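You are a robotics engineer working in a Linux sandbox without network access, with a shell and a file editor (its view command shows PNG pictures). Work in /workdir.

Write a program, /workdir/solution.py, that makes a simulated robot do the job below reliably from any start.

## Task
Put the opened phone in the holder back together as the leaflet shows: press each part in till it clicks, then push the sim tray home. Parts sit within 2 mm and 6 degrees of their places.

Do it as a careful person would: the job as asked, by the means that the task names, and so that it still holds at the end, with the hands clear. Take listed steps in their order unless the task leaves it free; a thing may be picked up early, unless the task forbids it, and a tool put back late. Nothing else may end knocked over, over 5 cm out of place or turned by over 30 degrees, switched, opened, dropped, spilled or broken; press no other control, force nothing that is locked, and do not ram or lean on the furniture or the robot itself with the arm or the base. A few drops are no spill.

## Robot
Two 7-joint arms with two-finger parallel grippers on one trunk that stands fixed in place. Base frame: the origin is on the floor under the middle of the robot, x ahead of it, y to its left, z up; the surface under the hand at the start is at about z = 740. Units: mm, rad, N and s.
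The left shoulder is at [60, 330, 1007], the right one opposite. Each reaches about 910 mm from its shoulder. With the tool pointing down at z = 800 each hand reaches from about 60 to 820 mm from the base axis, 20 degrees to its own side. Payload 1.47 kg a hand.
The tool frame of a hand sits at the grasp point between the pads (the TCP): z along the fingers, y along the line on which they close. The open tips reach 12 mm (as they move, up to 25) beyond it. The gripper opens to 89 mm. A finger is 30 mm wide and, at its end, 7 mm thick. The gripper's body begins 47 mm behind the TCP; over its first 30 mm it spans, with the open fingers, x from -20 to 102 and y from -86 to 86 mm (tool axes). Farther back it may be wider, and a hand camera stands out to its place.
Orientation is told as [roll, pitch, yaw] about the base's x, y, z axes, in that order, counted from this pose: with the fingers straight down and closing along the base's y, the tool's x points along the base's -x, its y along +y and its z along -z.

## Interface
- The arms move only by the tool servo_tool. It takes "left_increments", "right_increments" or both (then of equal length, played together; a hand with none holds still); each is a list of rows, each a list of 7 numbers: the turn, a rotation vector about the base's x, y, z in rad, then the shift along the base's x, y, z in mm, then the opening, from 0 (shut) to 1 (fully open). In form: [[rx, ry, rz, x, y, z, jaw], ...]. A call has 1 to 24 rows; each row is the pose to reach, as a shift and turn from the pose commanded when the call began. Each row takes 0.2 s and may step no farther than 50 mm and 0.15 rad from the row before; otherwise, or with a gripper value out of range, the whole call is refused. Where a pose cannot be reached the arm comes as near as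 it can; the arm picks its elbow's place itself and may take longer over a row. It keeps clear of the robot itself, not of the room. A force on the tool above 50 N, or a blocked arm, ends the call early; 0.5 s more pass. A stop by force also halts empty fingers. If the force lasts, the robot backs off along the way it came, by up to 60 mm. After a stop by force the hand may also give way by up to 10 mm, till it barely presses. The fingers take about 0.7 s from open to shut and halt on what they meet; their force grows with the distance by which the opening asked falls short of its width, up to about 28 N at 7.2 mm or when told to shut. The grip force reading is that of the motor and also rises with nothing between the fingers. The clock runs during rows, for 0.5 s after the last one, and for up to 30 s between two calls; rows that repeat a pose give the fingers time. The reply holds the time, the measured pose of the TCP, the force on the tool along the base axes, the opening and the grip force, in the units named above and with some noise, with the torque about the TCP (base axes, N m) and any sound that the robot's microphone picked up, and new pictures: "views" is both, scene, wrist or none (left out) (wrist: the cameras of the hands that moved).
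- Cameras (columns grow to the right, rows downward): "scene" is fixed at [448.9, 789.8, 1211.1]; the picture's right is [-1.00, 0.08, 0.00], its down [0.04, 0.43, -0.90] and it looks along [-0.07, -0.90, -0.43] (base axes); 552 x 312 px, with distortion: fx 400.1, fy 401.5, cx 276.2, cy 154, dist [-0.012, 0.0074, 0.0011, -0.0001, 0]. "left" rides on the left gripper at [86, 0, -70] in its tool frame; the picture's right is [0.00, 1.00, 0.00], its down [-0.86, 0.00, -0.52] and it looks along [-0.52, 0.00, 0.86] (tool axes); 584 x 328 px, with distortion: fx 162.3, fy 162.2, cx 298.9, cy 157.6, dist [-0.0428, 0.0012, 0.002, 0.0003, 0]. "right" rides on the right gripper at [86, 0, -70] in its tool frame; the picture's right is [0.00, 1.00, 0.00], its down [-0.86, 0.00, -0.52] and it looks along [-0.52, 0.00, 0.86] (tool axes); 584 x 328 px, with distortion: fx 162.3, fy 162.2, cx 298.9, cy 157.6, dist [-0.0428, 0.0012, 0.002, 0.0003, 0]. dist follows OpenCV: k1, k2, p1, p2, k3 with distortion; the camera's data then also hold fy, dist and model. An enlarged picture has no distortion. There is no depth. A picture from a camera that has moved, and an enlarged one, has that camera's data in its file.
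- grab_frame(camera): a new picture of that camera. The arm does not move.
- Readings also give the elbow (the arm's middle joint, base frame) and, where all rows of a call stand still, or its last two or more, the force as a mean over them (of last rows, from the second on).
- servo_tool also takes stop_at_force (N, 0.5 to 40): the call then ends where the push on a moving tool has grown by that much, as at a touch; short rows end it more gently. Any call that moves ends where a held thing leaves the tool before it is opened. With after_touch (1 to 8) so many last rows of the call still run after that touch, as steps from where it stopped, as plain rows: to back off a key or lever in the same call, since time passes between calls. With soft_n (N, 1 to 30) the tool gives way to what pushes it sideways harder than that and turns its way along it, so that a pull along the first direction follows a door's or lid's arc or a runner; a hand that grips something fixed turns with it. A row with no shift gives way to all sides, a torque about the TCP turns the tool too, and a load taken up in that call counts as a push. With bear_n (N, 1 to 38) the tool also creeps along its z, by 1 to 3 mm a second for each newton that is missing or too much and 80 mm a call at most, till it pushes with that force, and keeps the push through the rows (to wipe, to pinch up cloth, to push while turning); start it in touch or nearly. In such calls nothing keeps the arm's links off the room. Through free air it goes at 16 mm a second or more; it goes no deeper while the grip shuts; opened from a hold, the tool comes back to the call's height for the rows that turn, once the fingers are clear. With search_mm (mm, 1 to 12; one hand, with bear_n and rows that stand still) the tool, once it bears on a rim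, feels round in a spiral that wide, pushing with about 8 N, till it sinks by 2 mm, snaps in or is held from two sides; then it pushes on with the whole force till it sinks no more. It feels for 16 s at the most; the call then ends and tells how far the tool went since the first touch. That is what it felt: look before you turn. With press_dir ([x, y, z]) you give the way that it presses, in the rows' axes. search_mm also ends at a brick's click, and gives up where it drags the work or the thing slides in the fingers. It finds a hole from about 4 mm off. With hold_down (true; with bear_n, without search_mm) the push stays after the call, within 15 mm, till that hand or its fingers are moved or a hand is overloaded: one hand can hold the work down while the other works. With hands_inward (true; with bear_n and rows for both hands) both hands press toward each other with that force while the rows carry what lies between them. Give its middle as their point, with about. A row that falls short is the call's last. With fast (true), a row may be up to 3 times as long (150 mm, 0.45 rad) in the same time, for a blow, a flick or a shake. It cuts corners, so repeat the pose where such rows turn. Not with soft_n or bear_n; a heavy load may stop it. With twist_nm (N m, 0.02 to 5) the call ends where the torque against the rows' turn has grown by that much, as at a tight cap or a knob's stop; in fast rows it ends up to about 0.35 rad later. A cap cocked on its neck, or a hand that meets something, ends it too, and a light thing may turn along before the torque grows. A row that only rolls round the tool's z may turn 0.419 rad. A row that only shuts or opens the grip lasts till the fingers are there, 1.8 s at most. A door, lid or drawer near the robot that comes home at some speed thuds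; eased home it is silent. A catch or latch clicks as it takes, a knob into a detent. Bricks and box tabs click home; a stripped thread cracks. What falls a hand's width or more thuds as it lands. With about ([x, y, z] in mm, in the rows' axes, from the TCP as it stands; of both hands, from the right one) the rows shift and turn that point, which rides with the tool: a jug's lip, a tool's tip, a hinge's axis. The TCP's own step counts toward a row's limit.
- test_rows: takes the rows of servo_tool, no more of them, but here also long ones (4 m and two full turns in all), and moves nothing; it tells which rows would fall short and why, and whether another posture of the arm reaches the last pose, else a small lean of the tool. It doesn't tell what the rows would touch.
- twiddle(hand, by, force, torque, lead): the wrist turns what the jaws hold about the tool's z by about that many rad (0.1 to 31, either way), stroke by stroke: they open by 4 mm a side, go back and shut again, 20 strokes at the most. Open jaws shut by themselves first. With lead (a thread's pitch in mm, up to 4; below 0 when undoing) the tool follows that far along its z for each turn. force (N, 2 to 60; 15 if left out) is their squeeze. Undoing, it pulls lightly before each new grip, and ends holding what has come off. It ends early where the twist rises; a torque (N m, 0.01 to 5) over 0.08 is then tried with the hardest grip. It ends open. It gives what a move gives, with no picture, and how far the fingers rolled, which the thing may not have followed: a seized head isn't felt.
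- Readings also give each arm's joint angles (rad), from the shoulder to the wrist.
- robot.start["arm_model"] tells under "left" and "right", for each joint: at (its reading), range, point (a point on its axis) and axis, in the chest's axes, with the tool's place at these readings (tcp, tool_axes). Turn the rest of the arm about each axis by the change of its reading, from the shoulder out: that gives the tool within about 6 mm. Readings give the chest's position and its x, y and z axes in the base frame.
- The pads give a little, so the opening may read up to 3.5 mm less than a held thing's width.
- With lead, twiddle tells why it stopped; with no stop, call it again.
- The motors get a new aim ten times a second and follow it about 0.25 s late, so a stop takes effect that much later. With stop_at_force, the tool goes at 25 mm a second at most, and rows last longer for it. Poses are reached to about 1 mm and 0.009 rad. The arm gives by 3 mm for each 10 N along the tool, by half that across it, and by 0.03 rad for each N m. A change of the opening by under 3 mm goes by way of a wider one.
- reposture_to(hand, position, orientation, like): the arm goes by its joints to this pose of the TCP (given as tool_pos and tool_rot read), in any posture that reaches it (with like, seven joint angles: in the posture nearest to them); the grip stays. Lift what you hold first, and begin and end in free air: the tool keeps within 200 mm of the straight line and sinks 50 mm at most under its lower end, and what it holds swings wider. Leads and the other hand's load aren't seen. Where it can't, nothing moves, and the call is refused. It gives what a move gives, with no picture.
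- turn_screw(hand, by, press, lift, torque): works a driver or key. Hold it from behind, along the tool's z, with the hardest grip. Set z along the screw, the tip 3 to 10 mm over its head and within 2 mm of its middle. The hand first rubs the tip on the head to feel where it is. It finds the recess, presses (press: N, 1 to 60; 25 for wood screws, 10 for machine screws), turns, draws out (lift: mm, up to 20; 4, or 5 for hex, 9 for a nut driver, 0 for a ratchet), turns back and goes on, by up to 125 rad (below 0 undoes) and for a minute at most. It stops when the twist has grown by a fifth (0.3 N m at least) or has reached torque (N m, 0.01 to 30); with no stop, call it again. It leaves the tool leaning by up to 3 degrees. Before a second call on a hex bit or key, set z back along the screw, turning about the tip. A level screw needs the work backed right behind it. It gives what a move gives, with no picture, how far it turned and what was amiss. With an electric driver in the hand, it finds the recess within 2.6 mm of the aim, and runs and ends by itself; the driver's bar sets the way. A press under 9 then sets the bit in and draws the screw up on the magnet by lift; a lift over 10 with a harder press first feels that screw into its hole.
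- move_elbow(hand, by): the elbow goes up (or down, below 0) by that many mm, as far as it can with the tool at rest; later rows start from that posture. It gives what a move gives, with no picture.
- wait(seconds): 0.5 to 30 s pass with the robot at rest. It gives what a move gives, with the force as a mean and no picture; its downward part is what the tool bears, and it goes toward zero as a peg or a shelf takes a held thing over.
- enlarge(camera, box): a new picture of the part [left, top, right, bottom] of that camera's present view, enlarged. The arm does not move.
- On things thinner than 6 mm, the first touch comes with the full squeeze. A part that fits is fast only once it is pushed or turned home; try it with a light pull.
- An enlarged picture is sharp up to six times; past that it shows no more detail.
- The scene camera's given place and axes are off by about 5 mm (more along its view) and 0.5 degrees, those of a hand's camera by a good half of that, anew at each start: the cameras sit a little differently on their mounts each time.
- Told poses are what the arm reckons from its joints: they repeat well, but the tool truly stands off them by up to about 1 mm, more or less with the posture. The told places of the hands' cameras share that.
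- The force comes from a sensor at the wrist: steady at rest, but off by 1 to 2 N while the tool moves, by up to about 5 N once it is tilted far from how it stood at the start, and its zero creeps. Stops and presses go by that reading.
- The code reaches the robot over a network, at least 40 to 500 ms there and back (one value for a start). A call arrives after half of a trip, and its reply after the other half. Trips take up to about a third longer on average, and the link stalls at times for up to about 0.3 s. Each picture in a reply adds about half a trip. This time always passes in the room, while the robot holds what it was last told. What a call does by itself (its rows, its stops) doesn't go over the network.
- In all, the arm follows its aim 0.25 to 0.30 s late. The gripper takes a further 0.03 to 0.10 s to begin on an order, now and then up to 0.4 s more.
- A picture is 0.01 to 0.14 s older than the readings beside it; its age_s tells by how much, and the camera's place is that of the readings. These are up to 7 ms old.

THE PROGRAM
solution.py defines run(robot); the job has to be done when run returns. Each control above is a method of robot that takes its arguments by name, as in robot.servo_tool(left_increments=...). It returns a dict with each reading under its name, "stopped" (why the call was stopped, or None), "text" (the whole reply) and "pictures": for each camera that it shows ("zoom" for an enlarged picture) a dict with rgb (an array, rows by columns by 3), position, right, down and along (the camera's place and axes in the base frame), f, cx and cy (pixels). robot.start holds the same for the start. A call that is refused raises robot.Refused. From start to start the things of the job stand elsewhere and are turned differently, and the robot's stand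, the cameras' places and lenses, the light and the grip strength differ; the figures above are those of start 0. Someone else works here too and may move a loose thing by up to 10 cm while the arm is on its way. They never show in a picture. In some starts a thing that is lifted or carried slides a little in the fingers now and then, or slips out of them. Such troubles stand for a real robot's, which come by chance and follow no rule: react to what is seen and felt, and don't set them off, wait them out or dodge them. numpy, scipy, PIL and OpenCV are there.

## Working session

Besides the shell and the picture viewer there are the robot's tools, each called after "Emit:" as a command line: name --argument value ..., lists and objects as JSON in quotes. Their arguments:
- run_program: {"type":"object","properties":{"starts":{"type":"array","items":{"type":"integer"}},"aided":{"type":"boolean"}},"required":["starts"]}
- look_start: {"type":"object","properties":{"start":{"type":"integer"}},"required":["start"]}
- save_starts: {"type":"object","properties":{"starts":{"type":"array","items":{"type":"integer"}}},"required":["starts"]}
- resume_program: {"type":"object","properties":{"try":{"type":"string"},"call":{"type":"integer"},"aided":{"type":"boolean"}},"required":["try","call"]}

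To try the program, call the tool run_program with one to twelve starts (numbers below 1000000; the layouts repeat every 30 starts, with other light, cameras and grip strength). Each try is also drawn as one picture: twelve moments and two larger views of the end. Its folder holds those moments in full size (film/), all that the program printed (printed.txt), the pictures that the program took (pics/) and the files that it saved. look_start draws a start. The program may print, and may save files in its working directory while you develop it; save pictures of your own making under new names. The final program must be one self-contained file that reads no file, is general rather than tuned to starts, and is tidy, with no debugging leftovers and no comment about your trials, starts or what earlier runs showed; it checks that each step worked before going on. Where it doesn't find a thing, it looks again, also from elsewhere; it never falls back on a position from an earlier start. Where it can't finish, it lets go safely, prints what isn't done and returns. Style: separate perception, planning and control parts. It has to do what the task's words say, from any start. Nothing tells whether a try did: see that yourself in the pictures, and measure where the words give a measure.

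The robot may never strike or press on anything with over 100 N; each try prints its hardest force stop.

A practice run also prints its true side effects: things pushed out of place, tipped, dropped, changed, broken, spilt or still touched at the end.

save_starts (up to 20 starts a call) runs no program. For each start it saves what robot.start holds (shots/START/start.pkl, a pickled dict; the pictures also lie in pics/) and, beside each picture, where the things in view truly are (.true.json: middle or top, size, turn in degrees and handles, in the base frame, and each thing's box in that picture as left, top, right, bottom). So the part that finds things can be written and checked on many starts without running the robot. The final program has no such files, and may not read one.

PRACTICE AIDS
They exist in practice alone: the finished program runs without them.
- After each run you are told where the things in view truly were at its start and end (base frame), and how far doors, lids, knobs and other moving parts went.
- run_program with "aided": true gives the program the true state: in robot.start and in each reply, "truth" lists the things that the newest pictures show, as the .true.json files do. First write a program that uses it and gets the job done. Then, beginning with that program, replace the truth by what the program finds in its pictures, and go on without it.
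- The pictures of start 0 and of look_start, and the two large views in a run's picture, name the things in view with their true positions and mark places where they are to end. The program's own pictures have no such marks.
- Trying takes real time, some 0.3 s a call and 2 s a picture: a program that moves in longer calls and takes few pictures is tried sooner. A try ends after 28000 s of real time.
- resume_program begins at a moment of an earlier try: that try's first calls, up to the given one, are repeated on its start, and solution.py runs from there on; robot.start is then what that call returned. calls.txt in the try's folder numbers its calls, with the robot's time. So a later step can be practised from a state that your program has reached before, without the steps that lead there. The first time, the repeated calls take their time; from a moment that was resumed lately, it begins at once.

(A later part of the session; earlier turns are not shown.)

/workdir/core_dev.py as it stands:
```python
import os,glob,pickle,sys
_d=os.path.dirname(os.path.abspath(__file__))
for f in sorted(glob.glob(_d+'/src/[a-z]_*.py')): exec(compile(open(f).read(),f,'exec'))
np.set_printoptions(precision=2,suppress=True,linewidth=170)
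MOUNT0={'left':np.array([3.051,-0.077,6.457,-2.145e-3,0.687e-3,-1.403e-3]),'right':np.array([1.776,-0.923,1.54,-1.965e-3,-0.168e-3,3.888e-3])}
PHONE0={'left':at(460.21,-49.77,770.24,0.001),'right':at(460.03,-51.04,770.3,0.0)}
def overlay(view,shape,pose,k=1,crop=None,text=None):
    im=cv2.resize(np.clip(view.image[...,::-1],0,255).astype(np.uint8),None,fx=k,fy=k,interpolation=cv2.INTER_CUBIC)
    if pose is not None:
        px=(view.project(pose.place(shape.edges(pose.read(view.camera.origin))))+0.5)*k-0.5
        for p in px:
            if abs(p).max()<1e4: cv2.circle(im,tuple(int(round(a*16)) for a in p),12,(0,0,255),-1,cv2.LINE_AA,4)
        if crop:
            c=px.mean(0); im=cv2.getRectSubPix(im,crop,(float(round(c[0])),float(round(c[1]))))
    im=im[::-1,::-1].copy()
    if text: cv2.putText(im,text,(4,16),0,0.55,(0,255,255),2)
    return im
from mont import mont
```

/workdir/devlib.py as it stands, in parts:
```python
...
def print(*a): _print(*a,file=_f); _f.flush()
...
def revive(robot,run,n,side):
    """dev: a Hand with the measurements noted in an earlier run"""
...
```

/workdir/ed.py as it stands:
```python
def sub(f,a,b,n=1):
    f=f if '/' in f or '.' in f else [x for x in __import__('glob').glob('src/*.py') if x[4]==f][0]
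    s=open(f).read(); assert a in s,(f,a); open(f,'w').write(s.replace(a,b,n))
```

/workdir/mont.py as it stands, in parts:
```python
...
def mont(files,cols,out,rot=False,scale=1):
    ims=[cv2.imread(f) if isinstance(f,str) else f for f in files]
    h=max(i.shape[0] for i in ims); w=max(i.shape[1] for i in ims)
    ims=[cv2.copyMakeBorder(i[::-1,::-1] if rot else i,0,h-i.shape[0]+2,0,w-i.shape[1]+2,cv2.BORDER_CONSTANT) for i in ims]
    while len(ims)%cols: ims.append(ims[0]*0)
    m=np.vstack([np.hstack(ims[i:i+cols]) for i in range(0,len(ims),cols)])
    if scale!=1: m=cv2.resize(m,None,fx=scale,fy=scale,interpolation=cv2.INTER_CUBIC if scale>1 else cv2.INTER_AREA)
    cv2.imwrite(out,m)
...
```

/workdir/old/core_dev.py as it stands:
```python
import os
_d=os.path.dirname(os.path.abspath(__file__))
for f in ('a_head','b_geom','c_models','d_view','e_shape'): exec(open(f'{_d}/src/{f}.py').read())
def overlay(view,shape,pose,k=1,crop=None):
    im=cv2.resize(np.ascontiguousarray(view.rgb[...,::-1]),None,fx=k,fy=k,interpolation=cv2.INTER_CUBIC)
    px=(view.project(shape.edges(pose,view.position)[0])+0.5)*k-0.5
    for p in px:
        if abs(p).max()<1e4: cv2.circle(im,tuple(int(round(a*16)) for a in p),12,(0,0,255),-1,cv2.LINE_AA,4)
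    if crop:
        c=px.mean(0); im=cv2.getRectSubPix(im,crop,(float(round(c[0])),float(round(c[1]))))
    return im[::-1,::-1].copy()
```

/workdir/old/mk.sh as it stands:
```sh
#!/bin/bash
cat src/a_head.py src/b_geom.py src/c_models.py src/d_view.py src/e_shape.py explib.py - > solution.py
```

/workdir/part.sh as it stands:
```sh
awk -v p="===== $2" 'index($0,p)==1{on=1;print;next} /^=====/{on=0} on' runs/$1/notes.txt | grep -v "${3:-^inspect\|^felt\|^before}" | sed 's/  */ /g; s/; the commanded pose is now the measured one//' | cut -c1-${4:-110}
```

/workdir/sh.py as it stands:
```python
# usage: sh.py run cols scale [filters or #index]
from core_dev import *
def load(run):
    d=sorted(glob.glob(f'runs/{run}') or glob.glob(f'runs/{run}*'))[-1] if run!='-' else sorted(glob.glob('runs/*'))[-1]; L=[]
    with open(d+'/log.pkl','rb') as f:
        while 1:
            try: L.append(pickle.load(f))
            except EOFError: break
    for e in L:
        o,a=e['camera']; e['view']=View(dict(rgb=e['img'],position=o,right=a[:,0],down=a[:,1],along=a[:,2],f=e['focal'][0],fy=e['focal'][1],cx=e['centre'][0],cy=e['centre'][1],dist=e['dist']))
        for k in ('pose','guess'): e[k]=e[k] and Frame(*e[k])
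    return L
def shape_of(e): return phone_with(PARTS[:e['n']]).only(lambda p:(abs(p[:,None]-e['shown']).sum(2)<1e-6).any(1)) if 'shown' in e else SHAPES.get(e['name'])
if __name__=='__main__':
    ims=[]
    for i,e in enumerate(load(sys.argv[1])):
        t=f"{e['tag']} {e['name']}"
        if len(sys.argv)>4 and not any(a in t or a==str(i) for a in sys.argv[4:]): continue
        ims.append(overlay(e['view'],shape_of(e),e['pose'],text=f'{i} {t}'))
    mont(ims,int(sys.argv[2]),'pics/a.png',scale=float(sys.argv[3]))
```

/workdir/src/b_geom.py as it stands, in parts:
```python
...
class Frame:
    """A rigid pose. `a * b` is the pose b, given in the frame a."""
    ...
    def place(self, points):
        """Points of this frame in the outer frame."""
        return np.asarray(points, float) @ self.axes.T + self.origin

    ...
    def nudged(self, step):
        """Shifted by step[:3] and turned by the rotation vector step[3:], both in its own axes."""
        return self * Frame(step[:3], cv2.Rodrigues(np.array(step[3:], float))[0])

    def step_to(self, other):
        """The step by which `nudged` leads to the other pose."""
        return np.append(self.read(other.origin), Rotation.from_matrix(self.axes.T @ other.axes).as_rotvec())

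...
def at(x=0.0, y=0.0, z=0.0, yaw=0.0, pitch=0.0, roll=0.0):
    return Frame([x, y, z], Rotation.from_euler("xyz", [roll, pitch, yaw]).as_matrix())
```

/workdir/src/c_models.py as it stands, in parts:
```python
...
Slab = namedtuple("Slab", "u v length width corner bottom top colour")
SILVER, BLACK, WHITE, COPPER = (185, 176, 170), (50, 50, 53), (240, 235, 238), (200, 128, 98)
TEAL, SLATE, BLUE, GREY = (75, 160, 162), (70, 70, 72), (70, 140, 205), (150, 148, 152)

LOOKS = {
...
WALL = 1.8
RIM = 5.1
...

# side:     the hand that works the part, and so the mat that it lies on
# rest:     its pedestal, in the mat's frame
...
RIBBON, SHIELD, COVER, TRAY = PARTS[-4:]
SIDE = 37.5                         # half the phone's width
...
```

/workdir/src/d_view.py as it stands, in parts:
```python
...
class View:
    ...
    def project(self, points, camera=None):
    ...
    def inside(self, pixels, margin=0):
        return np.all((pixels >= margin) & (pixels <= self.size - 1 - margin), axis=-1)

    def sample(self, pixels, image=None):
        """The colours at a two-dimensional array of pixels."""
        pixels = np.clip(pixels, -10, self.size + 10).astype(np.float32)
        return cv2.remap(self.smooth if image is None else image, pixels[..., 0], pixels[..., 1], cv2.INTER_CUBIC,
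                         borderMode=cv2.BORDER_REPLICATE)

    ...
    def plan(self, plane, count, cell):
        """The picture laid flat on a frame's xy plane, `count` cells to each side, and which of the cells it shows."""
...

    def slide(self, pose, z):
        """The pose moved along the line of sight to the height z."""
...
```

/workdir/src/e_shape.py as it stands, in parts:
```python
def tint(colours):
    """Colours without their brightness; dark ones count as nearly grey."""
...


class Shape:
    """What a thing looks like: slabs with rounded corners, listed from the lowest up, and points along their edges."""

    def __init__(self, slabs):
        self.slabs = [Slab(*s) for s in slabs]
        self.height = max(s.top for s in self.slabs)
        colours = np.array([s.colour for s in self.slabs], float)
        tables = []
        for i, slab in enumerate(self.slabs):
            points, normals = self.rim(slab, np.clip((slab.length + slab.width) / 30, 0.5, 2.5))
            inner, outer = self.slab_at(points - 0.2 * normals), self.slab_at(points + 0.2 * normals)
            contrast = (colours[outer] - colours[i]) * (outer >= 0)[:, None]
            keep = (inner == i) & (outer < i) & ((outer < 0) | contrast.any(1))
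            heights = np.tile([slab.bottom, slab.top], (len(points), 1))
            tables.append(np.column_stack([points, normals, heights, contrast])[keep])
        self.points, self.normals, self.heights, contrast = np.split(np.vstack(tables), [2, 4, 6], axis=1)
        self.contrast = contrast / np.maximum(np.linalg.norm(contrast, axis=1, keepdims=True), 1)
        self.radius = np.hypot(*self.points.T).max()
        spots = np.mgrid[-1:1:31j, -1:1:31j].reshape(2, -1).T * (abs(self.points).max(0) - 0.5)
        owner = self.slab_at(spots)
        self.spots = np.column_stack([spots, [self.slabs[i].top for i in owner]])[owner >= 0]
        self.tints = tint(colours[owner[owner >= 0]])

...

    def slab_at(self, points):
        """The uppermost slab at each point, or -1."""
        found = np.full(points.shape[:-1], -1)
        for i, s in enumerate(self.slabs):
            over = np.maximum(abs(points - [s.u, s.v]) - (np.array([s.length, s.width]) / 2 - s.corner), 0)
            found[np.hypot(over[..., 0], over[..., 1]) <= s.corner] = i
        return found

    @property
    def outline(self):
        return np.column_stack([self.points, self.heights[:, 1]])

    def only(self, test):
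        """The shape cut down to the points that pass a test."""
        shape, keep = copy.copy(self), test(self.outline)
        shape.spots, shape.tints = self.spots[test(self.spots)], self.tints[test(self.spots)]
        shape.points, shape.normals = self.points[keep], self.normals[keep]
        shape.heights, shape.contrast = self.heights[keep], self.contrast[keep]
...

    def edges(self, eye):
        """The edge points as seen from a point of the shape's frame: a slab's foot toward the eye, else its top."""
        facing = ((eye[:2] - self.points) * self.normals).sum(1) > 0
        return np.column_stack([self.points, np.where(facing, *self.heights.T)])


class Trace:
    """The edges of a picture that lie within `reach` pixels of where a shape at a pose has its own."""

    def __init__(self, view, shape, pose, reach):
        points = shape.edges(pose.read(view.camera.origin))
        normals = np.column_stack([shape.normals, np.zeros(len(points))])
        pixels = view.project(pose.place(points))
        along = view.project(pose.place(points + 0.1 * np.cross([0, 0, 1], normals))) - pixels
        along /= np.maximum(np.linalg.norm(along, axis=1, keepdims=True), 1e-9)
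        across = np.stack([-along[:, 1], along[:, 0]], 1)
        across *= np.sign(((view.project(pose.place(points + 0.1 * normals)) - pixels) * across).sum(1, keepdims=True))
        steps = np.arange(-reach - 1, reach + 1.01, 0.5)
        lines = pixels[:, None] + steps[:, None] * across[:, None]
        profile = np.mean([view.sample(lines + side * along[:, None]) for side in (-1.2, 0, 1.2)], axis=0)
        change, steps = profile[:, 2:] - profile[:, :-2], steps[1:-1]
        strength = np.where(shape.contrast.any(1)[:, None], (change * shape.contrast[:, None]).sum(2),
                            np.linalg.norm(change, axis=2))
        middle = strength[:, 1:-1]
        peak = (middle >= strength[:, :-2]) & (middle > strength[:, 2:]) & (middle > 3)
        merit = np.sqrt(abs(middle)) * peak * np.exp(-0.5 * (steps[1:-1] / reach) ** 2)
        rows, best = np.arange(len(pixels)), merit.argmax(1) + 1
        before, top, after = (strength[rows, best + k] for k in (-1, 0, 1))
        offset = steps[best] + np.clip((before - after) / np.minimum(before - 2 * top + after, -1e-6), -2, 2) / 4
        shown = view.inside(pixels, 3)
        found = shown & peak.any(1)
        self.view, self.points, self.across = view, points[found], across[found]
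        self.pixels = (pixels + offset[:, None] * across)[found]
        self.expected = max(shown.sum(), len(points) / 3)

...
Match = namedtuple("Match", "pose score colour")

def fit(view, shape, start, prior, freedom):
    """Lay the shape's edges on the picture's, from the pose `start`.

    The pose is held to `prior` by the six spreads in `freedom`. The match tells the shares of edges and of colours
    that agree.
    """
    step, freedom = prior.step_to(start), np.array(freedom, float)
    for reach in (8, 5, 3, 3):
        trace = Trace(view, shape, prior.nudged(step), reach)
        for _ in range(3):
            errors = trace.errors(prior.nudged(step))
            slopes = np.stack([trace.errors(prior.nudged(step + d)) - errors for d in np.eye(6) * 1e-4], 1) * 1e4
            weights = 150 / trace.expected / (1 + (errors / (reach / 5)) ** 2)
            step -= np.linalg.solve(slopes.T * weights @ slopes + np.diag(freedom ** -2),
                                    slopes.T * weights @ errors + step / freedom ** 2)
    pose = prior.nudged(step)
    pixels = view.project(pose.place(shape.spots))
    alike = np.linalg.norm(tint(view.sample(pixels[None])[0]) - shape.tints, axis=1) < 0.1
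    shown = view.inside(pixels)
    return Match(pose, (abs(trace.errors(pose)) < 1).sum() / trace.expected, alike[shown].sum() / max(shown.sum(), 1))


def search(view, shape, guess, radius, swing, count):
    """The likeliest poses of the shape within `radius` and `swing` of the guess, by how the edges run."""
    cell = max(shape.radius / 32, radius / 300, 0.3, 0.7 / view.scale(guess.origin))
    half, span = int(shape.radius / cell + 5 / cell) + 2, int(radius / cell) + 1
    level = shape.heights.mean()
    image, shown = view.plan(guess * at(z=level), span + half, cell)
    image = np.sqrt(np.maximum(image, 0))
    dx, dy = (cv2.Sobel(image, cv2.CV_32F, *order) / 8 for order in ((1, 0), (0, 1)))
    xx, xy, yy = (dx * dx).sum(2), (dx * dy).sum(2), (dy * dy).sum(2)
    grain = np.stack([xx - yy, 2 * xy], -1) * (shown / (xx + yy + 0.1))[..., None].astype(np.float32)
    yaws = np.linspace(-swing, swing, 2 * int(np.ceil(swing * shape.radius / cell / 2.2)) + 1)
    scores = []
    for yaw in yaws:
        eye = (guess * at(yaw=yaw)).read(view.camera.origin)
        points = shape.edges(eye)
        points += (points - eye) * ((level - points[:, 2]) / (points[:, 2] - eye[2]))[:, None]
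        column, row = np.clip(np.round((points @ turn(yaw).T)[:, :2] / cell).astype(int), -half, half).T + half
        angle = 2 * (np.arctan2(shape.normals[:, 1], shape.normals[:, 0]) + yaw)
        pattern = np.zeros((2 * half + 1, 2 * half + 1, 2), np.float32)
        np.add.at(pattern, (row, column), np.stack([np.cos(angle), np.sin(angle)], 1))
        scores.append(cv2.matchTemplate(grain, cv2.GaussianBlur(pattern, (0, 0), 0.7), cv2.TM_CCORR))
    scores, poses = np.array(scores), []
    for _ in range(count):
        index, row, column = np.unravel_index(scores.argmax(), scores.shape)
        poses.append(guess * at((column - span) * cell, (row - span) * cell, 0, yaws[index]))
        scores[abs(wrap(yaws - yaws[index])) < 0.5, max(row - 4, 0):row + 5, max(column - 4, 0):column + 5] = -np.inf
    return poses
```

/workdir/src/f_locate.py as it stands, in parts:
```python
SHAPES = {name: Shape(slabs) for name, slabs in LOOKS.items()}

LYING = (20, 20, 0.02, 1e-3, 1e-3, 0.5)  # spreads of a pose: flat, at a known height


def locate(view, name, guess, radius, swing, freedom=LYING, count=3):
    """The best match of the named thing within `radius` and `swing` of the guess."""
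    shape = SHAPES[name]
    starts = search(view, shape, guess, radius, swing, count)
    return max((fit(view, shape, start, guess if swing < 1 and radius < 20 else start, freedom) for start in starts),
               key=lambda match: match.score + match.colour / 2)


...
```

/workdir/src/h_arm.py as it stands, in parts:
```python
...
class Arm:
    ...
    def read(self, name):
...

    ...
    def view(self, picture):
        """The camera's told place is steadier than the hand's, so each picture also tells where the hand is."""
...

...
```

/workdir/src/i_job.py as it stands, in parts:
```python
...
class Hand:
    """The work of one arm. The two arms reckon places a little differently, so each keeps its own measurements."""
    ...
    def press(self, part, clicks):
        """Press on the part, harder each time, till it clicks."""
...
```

```bash
cd /workdir; grep -v "^scene" runs/031_start5/notes.txt | sed 's/  */ /g' | cut -c1-110; cat > t7.py <<'E'
from sh import *
L=[e for e in load('031_start5') if e['tag']=='scene']
print(len(L))
def planof(e,z,half,cell,shift=(0,0)):
    F=Frame(*e['frame']); im,sh=e['view'].plan(at(*F.place([*shift,0])[:2],z,F.yaw),int(half/cell),cell); return im*sh[...,None],sh
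def merged(es,z,half,cell):
    acc=0;n=0
    out=None
    for e in es:
        im,sh=planof(e,z,half,cell)
        out=im if out is None else np.where(out.sum(2,keepdims=True)>0,out,im)
    im=np.clip(out,0,255).astype(np.uint8)[...,::-1].copy(); c=int(half/cell)
    for t in range(-120,121,20):
        p=int(round(c+t/cell)); cv2.line(im,(p,0),(p,8),(0,0,255)); cv2.line(im,(0,p),(8,p),(0,0,255)); cv2.putText(im,str(t),(p-10,20),0,.35,(0,0,255)); cv2.putText(im,str(t),(10,p+4),0,.35,(0,0,255))
    return im
ims=[merged(L[0:2],755,125,.4),merged(L[8:10],754,125,.4),merged(L[4:6],751,125,.4),merged(L[6:8],772,125,.4)]
mont(ims,2,'pics/a.png',scale=1)
E
python3 t7.py
```

```text
 ! heard: pop
 ! heard: pop
heard at resume ['heard: pop']
 ! heard: snap
press 3 0.11 1
cover press True
side 30 5.50 2 [ 29.5 -37.9 5.5] [ 0.2 -1.4 0.2] 0
 ! heard: pop
side 30 5.50 4.50 [ 29.45 -37.67 5.4 ] [-0.4 -1.1 0.3] 1
 ! heard: snap
press 3 0.02 1
cover press True
side 30 5.50 2 [ 30.37 -38. 5.1 ] [-0.3 -0.8 0.2] 0
 ! heard: pop
side 30 5.50 6 [ 30.39 -37.6 5.2 ] [ 0.3 -1.2 0.6] 1
 ! heard: snap
press 3 -0.28 1
cover press True
side 10 2.00 2 [ 10.46 -38.22 1.27] [-0.2 -0.7 0.2] 0
 ! heard: pop
side 10 2.00 6 [ 10.15 -37.48 2.21] [-0.3 -0.9 0.6] 1
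 ! heard: snap
press 3 0.51 1
cover press True
side 47.50 0 2 [ 47.55 -46.38 1.21] [-0.7 -1.1 2.4] 0
side 47.50 0 15 [ 49.02 -37.84 3.52] [-0.6 -2.7 1.2] 0
16
```

View /workdir/pics/a.png

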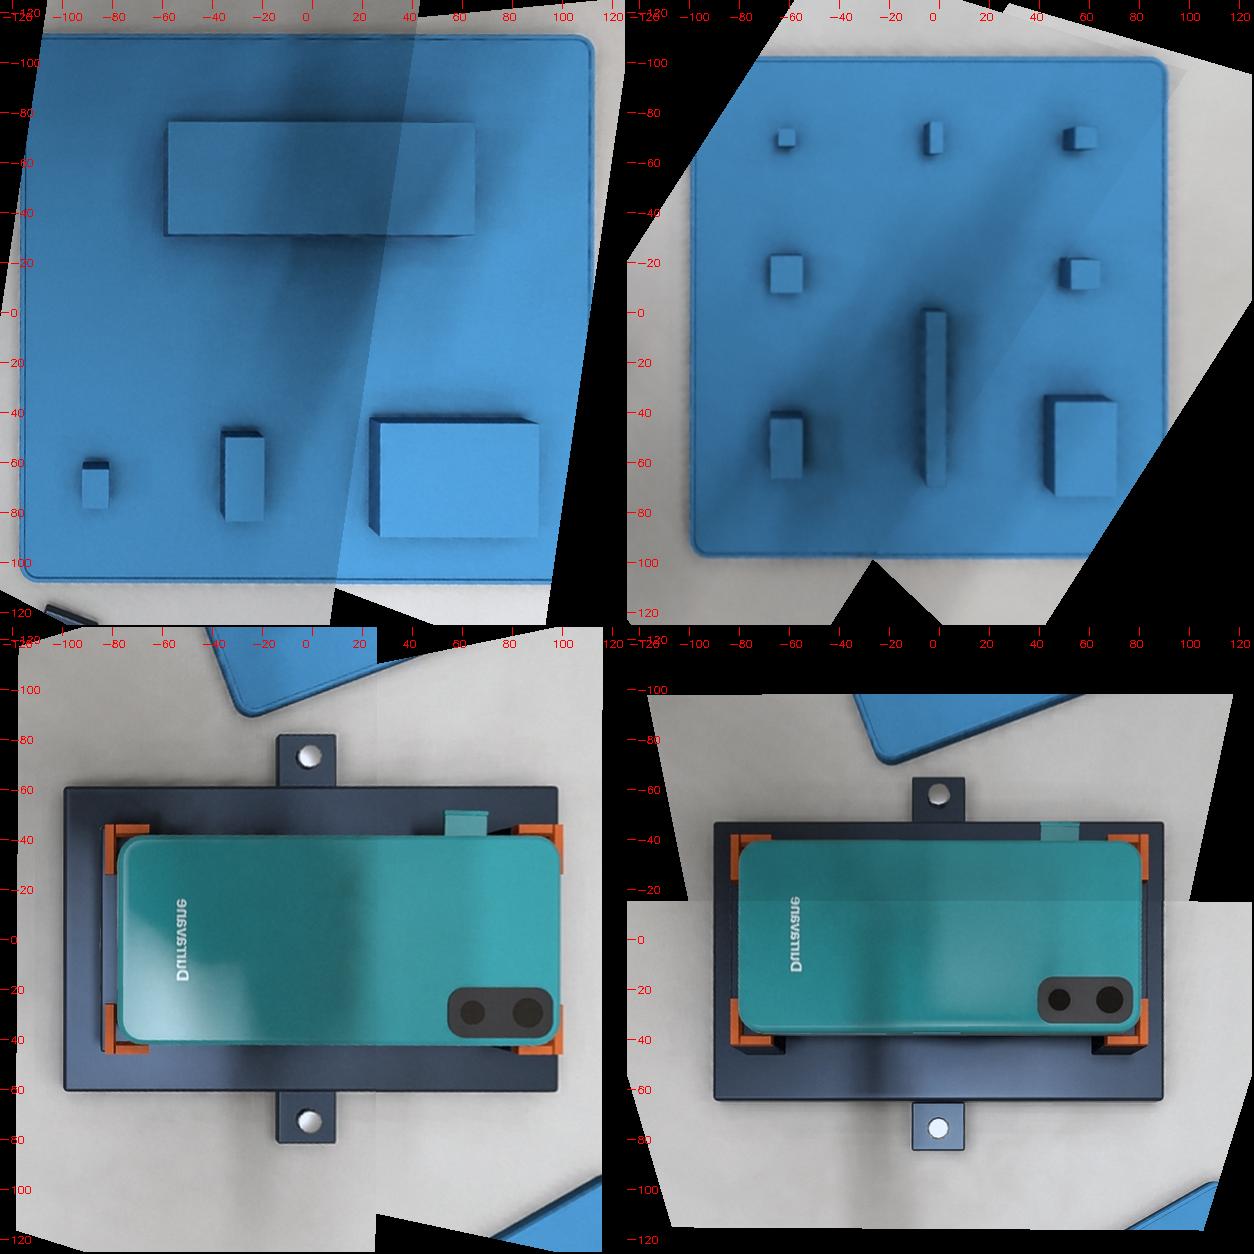

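```bash
cd /workdir
cp -r src old/src_030 && python3 - <<'E'
from ed import sub
# ---- models
sub('c','''# side:     the hand''','''# What the hands have to keep clear of, in the frame of the phone or of a mat.
HOLDER = [Slab(u, 0, length, width, corner, 0, top, None) for u, length, width, corner, top in (
    (0, 24, 164, 0, -22), (0, 198, 122, 0, -20), (-75, 18, 86, 0, 4), (75, 18, 86, 0, 4), (0, 158, 75, 9, RIM),
    (0, 152, 70, 6, WALL), (-12.5, 77, 57, 0, 0))]
PEDESTAL = 0.8   # its size, as a share of its part's
LEAFLET = 190.0  # how far beyond the phone's middle the wrist may go

# side:     the hand''')
# ---- perception
sub('e','''class Shape:
''','''def slab_at(slabs, points):
    """The uppermost slab at each point, or -1."""
    found = np.full(points.shape[:-1], -1)
    for i, s in enumerate(slabs):
        over = np.maximum(abs(points - [s.u, s.v]) - (np.array([s.length, s.width]) / 2 - s.corner), 0)
        found[np.hypot(over[..., 0], over[..., 1]) <= s.corner] = i
    return found


class Shape:
''')
s=open('src/e_shape.py').read()
a=s.index('    def slab_at(self'); b=s.index('    @property\n    def outline')
s=s[:a]+s[b:]
s=s.replace('inner, outer = self.slab_at(points - 0.2 * normals), self.slab_at(points + 0.2 * normals)','inner, outer = (slab_at(self.slabs, points + side * normals) for side in (-0.2, 0.2))').replace('self.slab_at(spots)','slab_at(self.slabs, spots)')
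s=s.replace('''        self.height = max(s.top for s in self.slabs)
''','''        self.body = self.slabs[0]
''')
s=s.replace('''    def edges(self, eye):''','''    def underside(self):
        """The shape seen from below, in its frame turned over about u."""
        return Shape([s._replace(v=-s.v, bottom=-s.top, top=-s.bottom) for s in self.slabs if s.bottom == self.body.bottom])

    def edges(self, eye):''')
a=s.index('def fit('); b=s.index('def search(')
s=s[:a]+'''def fit(views, shape, start, prior, freedom, reaches=(8, 5, 3, 3)):
    """Lay the shape's edges on those of the pictures, from the pose `start`.

    The pose is held to `prior` by the six spreads in `freedom`. The match tells the shares of edges and of colours
    that agree, in the picture where they are least.
    """
    def errors(step):
        pose = prior.nudged(step)
        return np.concatenate([trace.errors(pose) for trace in traces])

    step, freedom = prior.step_to(start), np.array(freedom, float)
    for reach in reaches:
        traces = [Trace(view, shape, prior.nudged(step), reach) for view in views]
        for _ in range(3):
            now = errors(step)
            slopes = np.stack([errors(step + d) - now for d in np.eye(6) * 1e-4], 1) * 1e4
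            weights = 150 / traces[0].expected / (1 + (now / (reach / 5)) ** 2)
            step -= np.linalg.solve(slopes.T * weights @ slopes + np.diag(freedom ** -2),
                                    slopes.T * weights @ now + step / freedom ** 2)
    pose = prior.nudged(step)
    return Match(pose, min((abs(trace.errors(pose)) < 1).sum() / trace.expected for trace in traces),
                 min(shape.likeness(view, pose) for view in views))


def best(matches):
    return max(matches, key=lambda match: match.score + match.colour / 2)


def convincing(match):
    return match.score > 0.6 and match.colour > 0.45


'''+s[b:]
s=s.replace('''np.where(facing, *self.heights.T)])
''','''np.where(facing, *self.heights.T)])

    def likeness(self, view, pose):
        """The share of the shape's top that has its colours in the picture."""
        pixels = view.project(pose.place(self.spots))
        alike = np.linalg.norm(tint(view.sample(pixels[None])[0]) - self.tints, axis=1) < 0.1
        shown = view.inside(pixels)
        return alike[shown].sum() / max(shown.sum(), 1)
''')
s=s.replace('rows, best = np.arange(len(pixels)), merit.argmax(1) + 1','rows, edge = np.arange(len(pixels)), merit.argmax(1) + 1').replace('strength[rows, best + k]','strength[rows, edge + k]').replace('steps[best]','steps[edge]')
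open('src/e_shape.py','w').write(s)
sub('f','''    return max((fit(view, shape, start, guess if swing < 1 and radius < 20 else start, freedom) for start in starts),
               key=lambda match: match.score + match.colour / 2)
''','''    return best(fit([view], shape, start, guess if swing < 1 and radius < 20 else start, freedom) for start in starts)


def blots(view, shape, plane, radius, count):
    """Points of the plane, near its origin, where something of the shape's colours stands out from its surroundings."""
    image, shown = view.plan(plane, radius, 1.0)
    size = int(np.clip(min(shape.body.length, shape.body.width), 7, 30))
    ground = cv2.medianBlur(np.clip(image, 0, 255).astype(np.uint8), 4 * size + 1)
    contrast = np.minimum(np.linalg.norm(np.sqrt(abs(image)) - np.sqrt(ground, dtype=float), axis=2), 2.5)
    alike = np.min([np.linalg.norm(tint(image) - tint(s.colour), axis=2) for s in shape.slabs], axis=0) < 0.08
    merit, points = cv2.GaussianBlur(contrast * alike * shown, (0, 0), size / 3), []
    for _ in range(count):
        row, column = np.unravel_index(merit.argmax(), merit.shape)
        points.append(plane.place([column - radius, row - radius, 0]))
        cv2.circle(merit, (int(column), int(row)), int(max(shape.radius, 12)), 0, -1)
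    return points


def recognise(view, shape, point, tilts):
    """The best match of a shape near a point, when it may be tilted by any of these angles, in any direction."""
    sight = (view.camera.origin - point) / np.linalg.norm(view.camera.origin - point)
    planes = [at(*point, yaw, tilt) for tilt in tilts for yaw in np.linspace(0, 2 * np.pi, 1 + int(14 * np.sin(tilt)), False)]
    starts = [start for plane in planes if plane.axes[:, 2] @ sight > 0.3
              for start in search(view, shape, plane, 5 + 0.7 * shape.radius, np.pi, 2)]
    match = best(fit([view], shape, start, start, LOOSE, (14, 8, 4)) for start in starts)
    return fit([view], shape, match.pose, match.pose, LOOSE)


def tray_overhang(view, phone):
    """How far the sim tray stands out of the phone, in a picture taken along the phone's side."""
    cell = 0.25
    plan, _ = view.plan(phone * at(TRAY.seat.origin[0], -SIDE - 10, 0.7), 72, cell)
    teal = np.linalg.norm(tint(plan) - tint(TEAL), axis=2) < np.linalg.norm(tint(plan) - tint(NAVY), axis=2)
    extent, aside = (teal | (plan.mean(2) > 150)).sum(0) * cell, abs(np.arange(-72, 73)) * cell
    return np.median(extent[aside < 6]) - np.median(extent[(aside > 10) & (aside < 14)])
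''')
sub('f','''LYING = (20, 20, 0.02, 1e-3, 1e-3, 0.5)  # spreads of a pose: flat, at a known height
''','''LYING = (20, 20, 0.02, 1e-3, 1e-3, 0.5)  # spreads of a pose: flat, at a known height
LOOSE = (5, 5, 5, 0.3, 0.3, 0.3)         # lying anyhow
''')
sub('c','''(70, 140, 205), (150, 148, 152)''','''(70, 140, 205), (150, 148, 152)
NAVY = (60, 68, 90)''')
E
cat > t8.py <<'E'
from sh import *
import time
ims=[]
for r in ('030_start2','030_start20'):
    L=[e for e in load(r) if e['tag']=='dropped']
    for w,z in ((L[0],L[1]),(L[2],L[3])):
        sh=SHAPES[w['name']]; T=np.array(w['truth'][0]['centre']); v=w['view']
        B=blots(v,sh,at(*w['where'][:2],747),90,8)
        print(r,[int(np.linalg.norm(v.slide(at(*b),T[2]).origin-T)) for b in B])
        for tilts in ((0,),(0.5,0.95,1.45)):
            t=time.time(); m=recognise(z['view'],sh,T+[2,-3,-3],tilts); print('  ',tilts,m.pose.place([0,0,sh.body.top/2])-T,'tilt %.0f s%.2f c%.2f'%(np.degrees(m.pose.tilt),m.score,m.colour),'%.1fs'%(time.time()-t))
        t=time.time(); u=recognise(z['view'],sh.underside(),T+[2,-3,-3],(0,.5,.95,1.45)); print('   under tilt %.0f s%.2f c%.2f'%(np.degrees(u.pose.tilt),u.score,u.colour))
    m=fit([L[1]['view'],L[3]['view']],sh,m.pose,m.pose,LOOSE); print('  joint',m.pose.place([0,0,sh.body.top/2])-T,'tilt %.0f s%.2f c%.2f'%(np.degrees(m.pose.tilt),m.score,m.colour))
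E
python3 t8.py
```

```text
030_start2 [87, 57, 82, 97, 98, 68, 46, 131]
   (0,) [ 1.15 -1.28 -0.46] tilt 19 s0.60 c0.85 0.2s
   (0.5, 0.95, 1.45) [ 0.25 -0.2   0.31] tilt 42 s1.00 c1.00 4.0s
   under tilt 44 s0.91 c1.00
030_start2 [132, 116, 125, 117, 91, 105, 129, 121]
   (0,) [ 0.23  0.76 -1.25] tilt 26 s0.76 c0.98 0.2s
   (0.5, 0.95, 1.45) [-0.17  0.51 -0.05] tilt 41 s0.98 c1.00 3.8s
   under tilt 42 s0.89 c1.00
  joint [-0.04 -0.49  1.02] tilt 42 s0.97 c1.00
030_start20 [4, 57, 76, 23, 107, 29, 55, 29]
   (0,) [ 0.43  0.04 -0.37] tilt 0 s0.86 c0.89 0.2s
   (0.5, 0.95, 1.45) [ 0.43  0.04 -0.37] tilt 0 s0.86 c0.89 3.5s
   under tilt 7 s0.84 c0.32
030_start20 [2, 64, 29, 25, 28, 28, 90, 71]
   (0,) [ 0.11  0.09 -0.06] tilt 0 s0.94 c0.80 0.2s
   (0.5, 0.95, 1.45) [ 0.12  0.09 -0.06] tilt 0 s0.94 c0.80 3.5s
   under tilt 9 s0.77 c0.17
  joint [0.15 0.01 0.14] tilt 0 s0.86 c0.80
```

```bash
cd /workdir && ls && wc -l src/* && cat mk.sh && cat src/a_head* src/b_geom* src/c_models*
```

```text
core_dev.py
devlib.py
ed.py
explib.py
mk.sh
mont.py
old
part.sh
pics
runs
sh.py
shots
solution.py
src
st.py
start0
t1.py
t2.py
t3.py
t4.py
t5.py
t6.py
t7.py
t8.py
tail_flat.py
tail_full.py
tail_x.py
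   14 src/a_head.py
   66 src/b_geom.py
   93 src/c_models.py
   59 src/d_view.py
  183 src/e_shape.py
   98 src/f_locate.py
   94 src/g_plan.py
  129 src/h_arm.py
  326 src/i_job.py
 1062 total
#!/bin/bash
cat src/[a-y]_*.py devlib.py - > solution.py
"""Refit the opened phone: find each part, set it in its place, press it till it clicks, push the sim tray home.

Units are mm, rad and N. The phone, the mats and the parts each have a frame of their own: u points to the phone's top
end, v to its left and z up, from the phone's floor or from the thing's underside. A hand's frame sits at its TCP, with
z up when the fingers point down, y along their closing line, and the camera on the -x side.
"""
import copy
from collections import namedtuple
from itertools import product

import cv2
import numpy as np
from scipy.optimize import least_squares
from scipy.spatial.transform import Rotation


# ---------------------------------------------------------------------------------------------------------------------
# Geometry
# ---------------------------------------------------------------------------------------------------------------------

QUARTER = np.pi / 2


def wrap(angle, period=2 * np.pi):
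    return (angle + period / 2) % period - period / 2


def turn(yaw):
    c, s = np.cos(yaw), np.sin(yaw)
    return np.array([[c, -s, 0], [s, c, 0], [0, 0, 1]])


class Frame:
    """A rigid pose. `a * b` is the pose b, given in the frame a."""

    def __init__(self, origin, axes):
        self.origin, self.axes = np.array(origin, float), np.array(axes, float)

    def __mul__(self, inner):
        return Frame(self.place(inner.origin), self.axes @ inner.axes)

    def inverse(self):
        return Frame(-self.origin @ self.axes, self.axes.T)

    def place(self, points):
        """Points of this frame in the outer frame."""
        return np.asarray(points, float) @ self.axes.T + self.origin

    def read(self, points):
        """Points of the outer frame in this frame."""
        return (np.asarray(points, float) - self.origin) @ self.axes

    def shifted(self, shift):
        return Frame(self.origin + shift, self.axes)

    def raised(self, height):
        return self.shifted([0, 0, height])

    def nudged(self, step):
        """Shifted by step[:3] and turned by the rotation vector step[3:], both in its own axes."""
        return self * Frame(step[:3], cv2.Rodrigues(np.array(step[3:], float))[0])

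    def step_to(self, other):
        """The step by which `nudged` leads to the other pose."""
        return np.append(self.read(other.origin), Rotation.from_matrix(self.axes.T @ other.axes).as_rotvec())

    def levelled(self):
        return at(*self.origin, self.yaw)

    @property
    def yaw(self):
        return np.arctan2(self.axes[1, 0] - self.axes[0, 1], self.axes[0, 0] + self.axes[1, 1])

    @property
    def tilt(self):
        return np.arccos(np.clip(self.axes[2, 2], -1, 1))


def at(x=0.0, y=0.0, z=0.0, yaw=0.0, pitch=0.0, roll=0.0):
    return Frame([x, y, z], Rotation.from_euler("xyz", [roll, pitch, yaw]).as_matrix())


# ---------------------------------------------------------------------------------------------------------------------
# The phone, the mats and the parts
# ---------------------------------------------------------------------------------------------------------------------

Slab = namedtuple("Slab", "u v length width corner bottom top colour")

SILVER, BLACK, WHITE, COPPER = (185, 176, 170), (50, 50, 53), (240, 235, 238), (200, 128, 98)
TEAL, SLATE, BLUE, GREY = (75, 160, 162), (70, 70, 72), (70, 140, 205), (150, 148, 152)
NAVY = (60, 68, 90)

LOOKS = {
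    "main board": [
        (0, 0, 33, 46, 1, 0, 1, (50, 112, 75)), (3.6, 11.5, 21.5, 19.1, 0, 1.1, 2.05, SILVER),
        (5.3, -11, 18.6, 20, 0, 1.1, 2.05, SILVER), (5, -9.5, 10.1, 11.1, 0, 2.15, 2.15, COPPER),
        (-13.4, 14.4, 2.55, 9.3, 0, 1.35, 1.35, SILVER), (-13.4, -12.05, 2.2, 7.35, 0, 1.35, 1.35, SILVER)],
    "large camera": [
        (0, 0, 14.9, 14.9, 0.3, 0, 3.9, SILVER), (0, 0, 12, 12, 6, 4.2, 4.9, BLACK),
        (0, 0, 4.2, 4.2, 2.1, 5.15, 5.15, SILVER), (0, 0, 3, 3, 1.5, 5.15, 5.15, BLACK)],
    "small camera": [
        (0, 0, 11.9, 11.9, 0.3, 0, 3.6, (195, 150, 75)), (0, 0, 9.6, 9.6, 4.8, 3.85, 4.5, BLACK),
        (0, 0, 3.4, 3.4, 1.7, 4.75, 4.75, SILVER), (0, 0, 2.4, 2.4, 1.2, 4.75, 4.75, BLACK)],
    "earpiece": [(0, 0, 7, 16, 0.3, 0, 3.15, BLACK), (0, 0, 3.8, 12.2, 1.9, 3.5, 3.5, COPPER)],
    "vibration motor": [(0, 0, 10, 10, 5, 0, 3, (165, 165, 172)), (0, 0, 8.1, 8.1, 4.05, 3.6, 3.6, (210, 62, 60))],
    "charging board": [
        (0, 0, 18, 30, 1, 0, 1.1, (55, 80, 150)), (-3, 8, 8.1, 10.1, 0, 1.3, 3.1, SILVER),
        (-5.3, -4.55, 7.3, 8.7, 0.8, 1.7, 3.75, SILVER), (5.5, 0, 3.7, 9.9, 0, 1.2, 3.3, BLACK),
        (5.5, 0, 2.55, 8.4, 0, 3.4, 3.4, SILVER)],
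    "loudspeaker": [
        (0, 0, 18, 20, 0.8, 0, 3.95, (62, 63, 68)), (2.4, 0, 9.2, 14.1, 1.5, 4.5, 4.5, SILVER),
        (-6.5, 0, 3.15, 14.15, 0, 4.5, 4.5, WHITE)],
    "battery": [
        (0, 0, 77.6, 57.8, 0.5, 0, 3.5, (185, 180, 180)), (36.4, 0, 4.8, 57.6, 0, 4.2, 4.2, (215, 168, 45)),
        (36, -22.1, 6, 6, 0, 4.3, 4.3, BLACK)],
    "ribbon": [
        (0, 0, 98.1, 12.1, 0, 0.1, 0.3, (195, 120, 60)), (46.7, 0, 4, 10.1, 0, 0.35, 0.35, SILVER),
        (-46.7, 0, 4, 10.1, 0, 0.35, 0.35, SILVER)],
    "shield": [
        (4, 0, 24, 44, 2, 0.6, 0.9, (66, 66, 70)), (-10.5, 13, 11, 18, 1, 0.6, 0.9, (66, 66, 70)),
        *[(u, v, 2.9, 2.9, 1.45, 1, 1, SILVER) for u in (13, -5) for v in (19.05, -19.6)]],
    "cover": [(0, 0, 158, 75, 9, 0, 3, (55, 160, 165)), (56.7, 25.5, 37.3, 18, 7, 4, 4.8, BLACK)],
    "sim tray": [
        (0, 0, 15, 27.4, 1, 0, 1.35, (85, 158, 158)), (0, 5, 8.9, 12.3, 0.5, 1.35, 1.35, WHITE),
        (0, 5, 7.1, 9, 1.2, 1.35, 1.35, (202, 157, 78))],
    "battery bed": [
        (-13, 0, 66, 48, 0, 0, 0, SLATE), *[(-13, v, 54.1, 8.1, 0, 0.05, 0.05, (190, 205, 230)) for v in (17, -17)]],
    "left mat": [(0, 0, 200, 210, 8, 0, 4, BLUE)],
    "right mat": [(0, 0, 240, 230, 8, 0, 4, BLUE)],
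}
LOOKS["phone"] = [(0, 0, 158, 75, 9, 0, 4.5, TEAL), (0, 0, 152, 70, 6, 4.5, 0, GREY), *LOOKS["battery bed"],
                  (47.5, -10.1, 35, 48, 0, 0, 2, SLATE), (47.5, -22, 16.3, 24, 0, 2.05, 2.05, SILVER)]

TABLE = 740.0       # about where the table's top is; the heights that matter are felt
PHONE_FLOOR = 30.2  # above the table
PHONE_BACK = -2.2   # the phone's underside, the walls of its pockets and its rim, above its floor
WALL = 1.8
RIM = 5.1
COVER_TOP = 6.8

# What the hands have to keep clear of, in the frame of the phone or of a mat.
HOLDER = [Slab(u, 0, length, width, corner, 0, top, None) for u, length, width, corner, top in (
    (0, 24, 164, 0, -22), (0, 198, 122, 0, -20), (-75, 18, 86, 0, 4), (75, 18, 86, 0, 4), (0, 158, 75, 9, RIM),
    (0, 152, 70, 6, WALL), (-12.5, 77, 57, 0, 0))]
PEDESTAL = 0.8   # its size, as a share of its part's
LEAFLET = 190.0  # how far beyond the phone's middle the wrist may go

# side:     the hand that works the part, and so the mat that it lies on
# rest:     its pedestal, in the mat's frame
# seat:     its place, in the phone's frame
# symmetry: how many turns of it look alike
# grips:    the hand's yaw in its frame, the best first
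# hold:     where the middle of the fingers' lower edge is when they grip it
# crown:    the point of its top that is felt and pressed
Part = namedtuple("Part", "name side rest seat symmetry grips hold crown")

PARTS = [  # in the leaflet's order
    Part("main board", "left", at(60, 55, 14.2), at(47.5, -10.1, 2.05), 1, (1, 0), (0, 0, -3), (1, 0, 2.1)),
    Part("large camera", "left", at(60, -15, 14.2), at(66, 25.5), 4, (0, 1), (0, 0, -1.2), (0, 0, 5.1)),
    Part("small camera", "left", at(60, -70, 14.2), at(46.5, 25.5), 4, (0, 1), (0, 0, -1.5), (0, 0, 4.75)),
    Part("earpiece", "left", at(0, -70, 14.2), at(71.5, -9), 2, (1, 0), (0, 0, -1.8), (-1.2, 0, 3.45)),
    Part("vibration motor", "left", at(-60, -70, 14.2), at(-65.5, 28), 0, (1, 0), (0, 0, -1.2), (0, -1.5, 3.6)),
    Part("charging board", "left", at(-60, 55, 14.2), at(-65.5, 4.5), 1, (1, 0), (0, 0, -3.5), (0, 0, 3.3)),
    Part("loudspeaker", "left", at(-60, -15, 14.2), at(-65.5, -23.2), 1, (1, 0), (0, 0, -1), (0, 0, 4.5)),
    Part("battery", "right", at(58, 68, 14.2), at(-12.5, 0), 1, (0,), (0, 0, -0.8), (0, 0, 4.2)),
    Part("ribbon", "left", at(0, 35, 14.1, QUARTER), at(-13.4, 4.3, 4.2), 2, (0,), (0, 0, 0.3), (0, 0, 0.3)),
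    Part("shield", "right", at(-30, 68, 14.2), at(47.5, -10.1, 4.2), 1, (0,), (4, 0, -3.5), (3, 0, 1)),
    Part("cover", "right", at(0, -52, 17.2), at(0, 0, 3.1), 1, (0,), (0, 0, -1), (0, 0, 3.7)),
    Part("sim tray", "right", at(-88, 72, 14.2), at(47.55, -23.8, 0.05), 1, (-1,), (0, -18, -6), (0, 0, 1.35)),
]
RIBBON, SHIELD, COVER, TRAY = PARTS[-4:]
SIDE = 37.5                         # half the phone's width
MOUTH = TRAY.seat * at(0, -27.4)    # the tray with its nose at the slot
```

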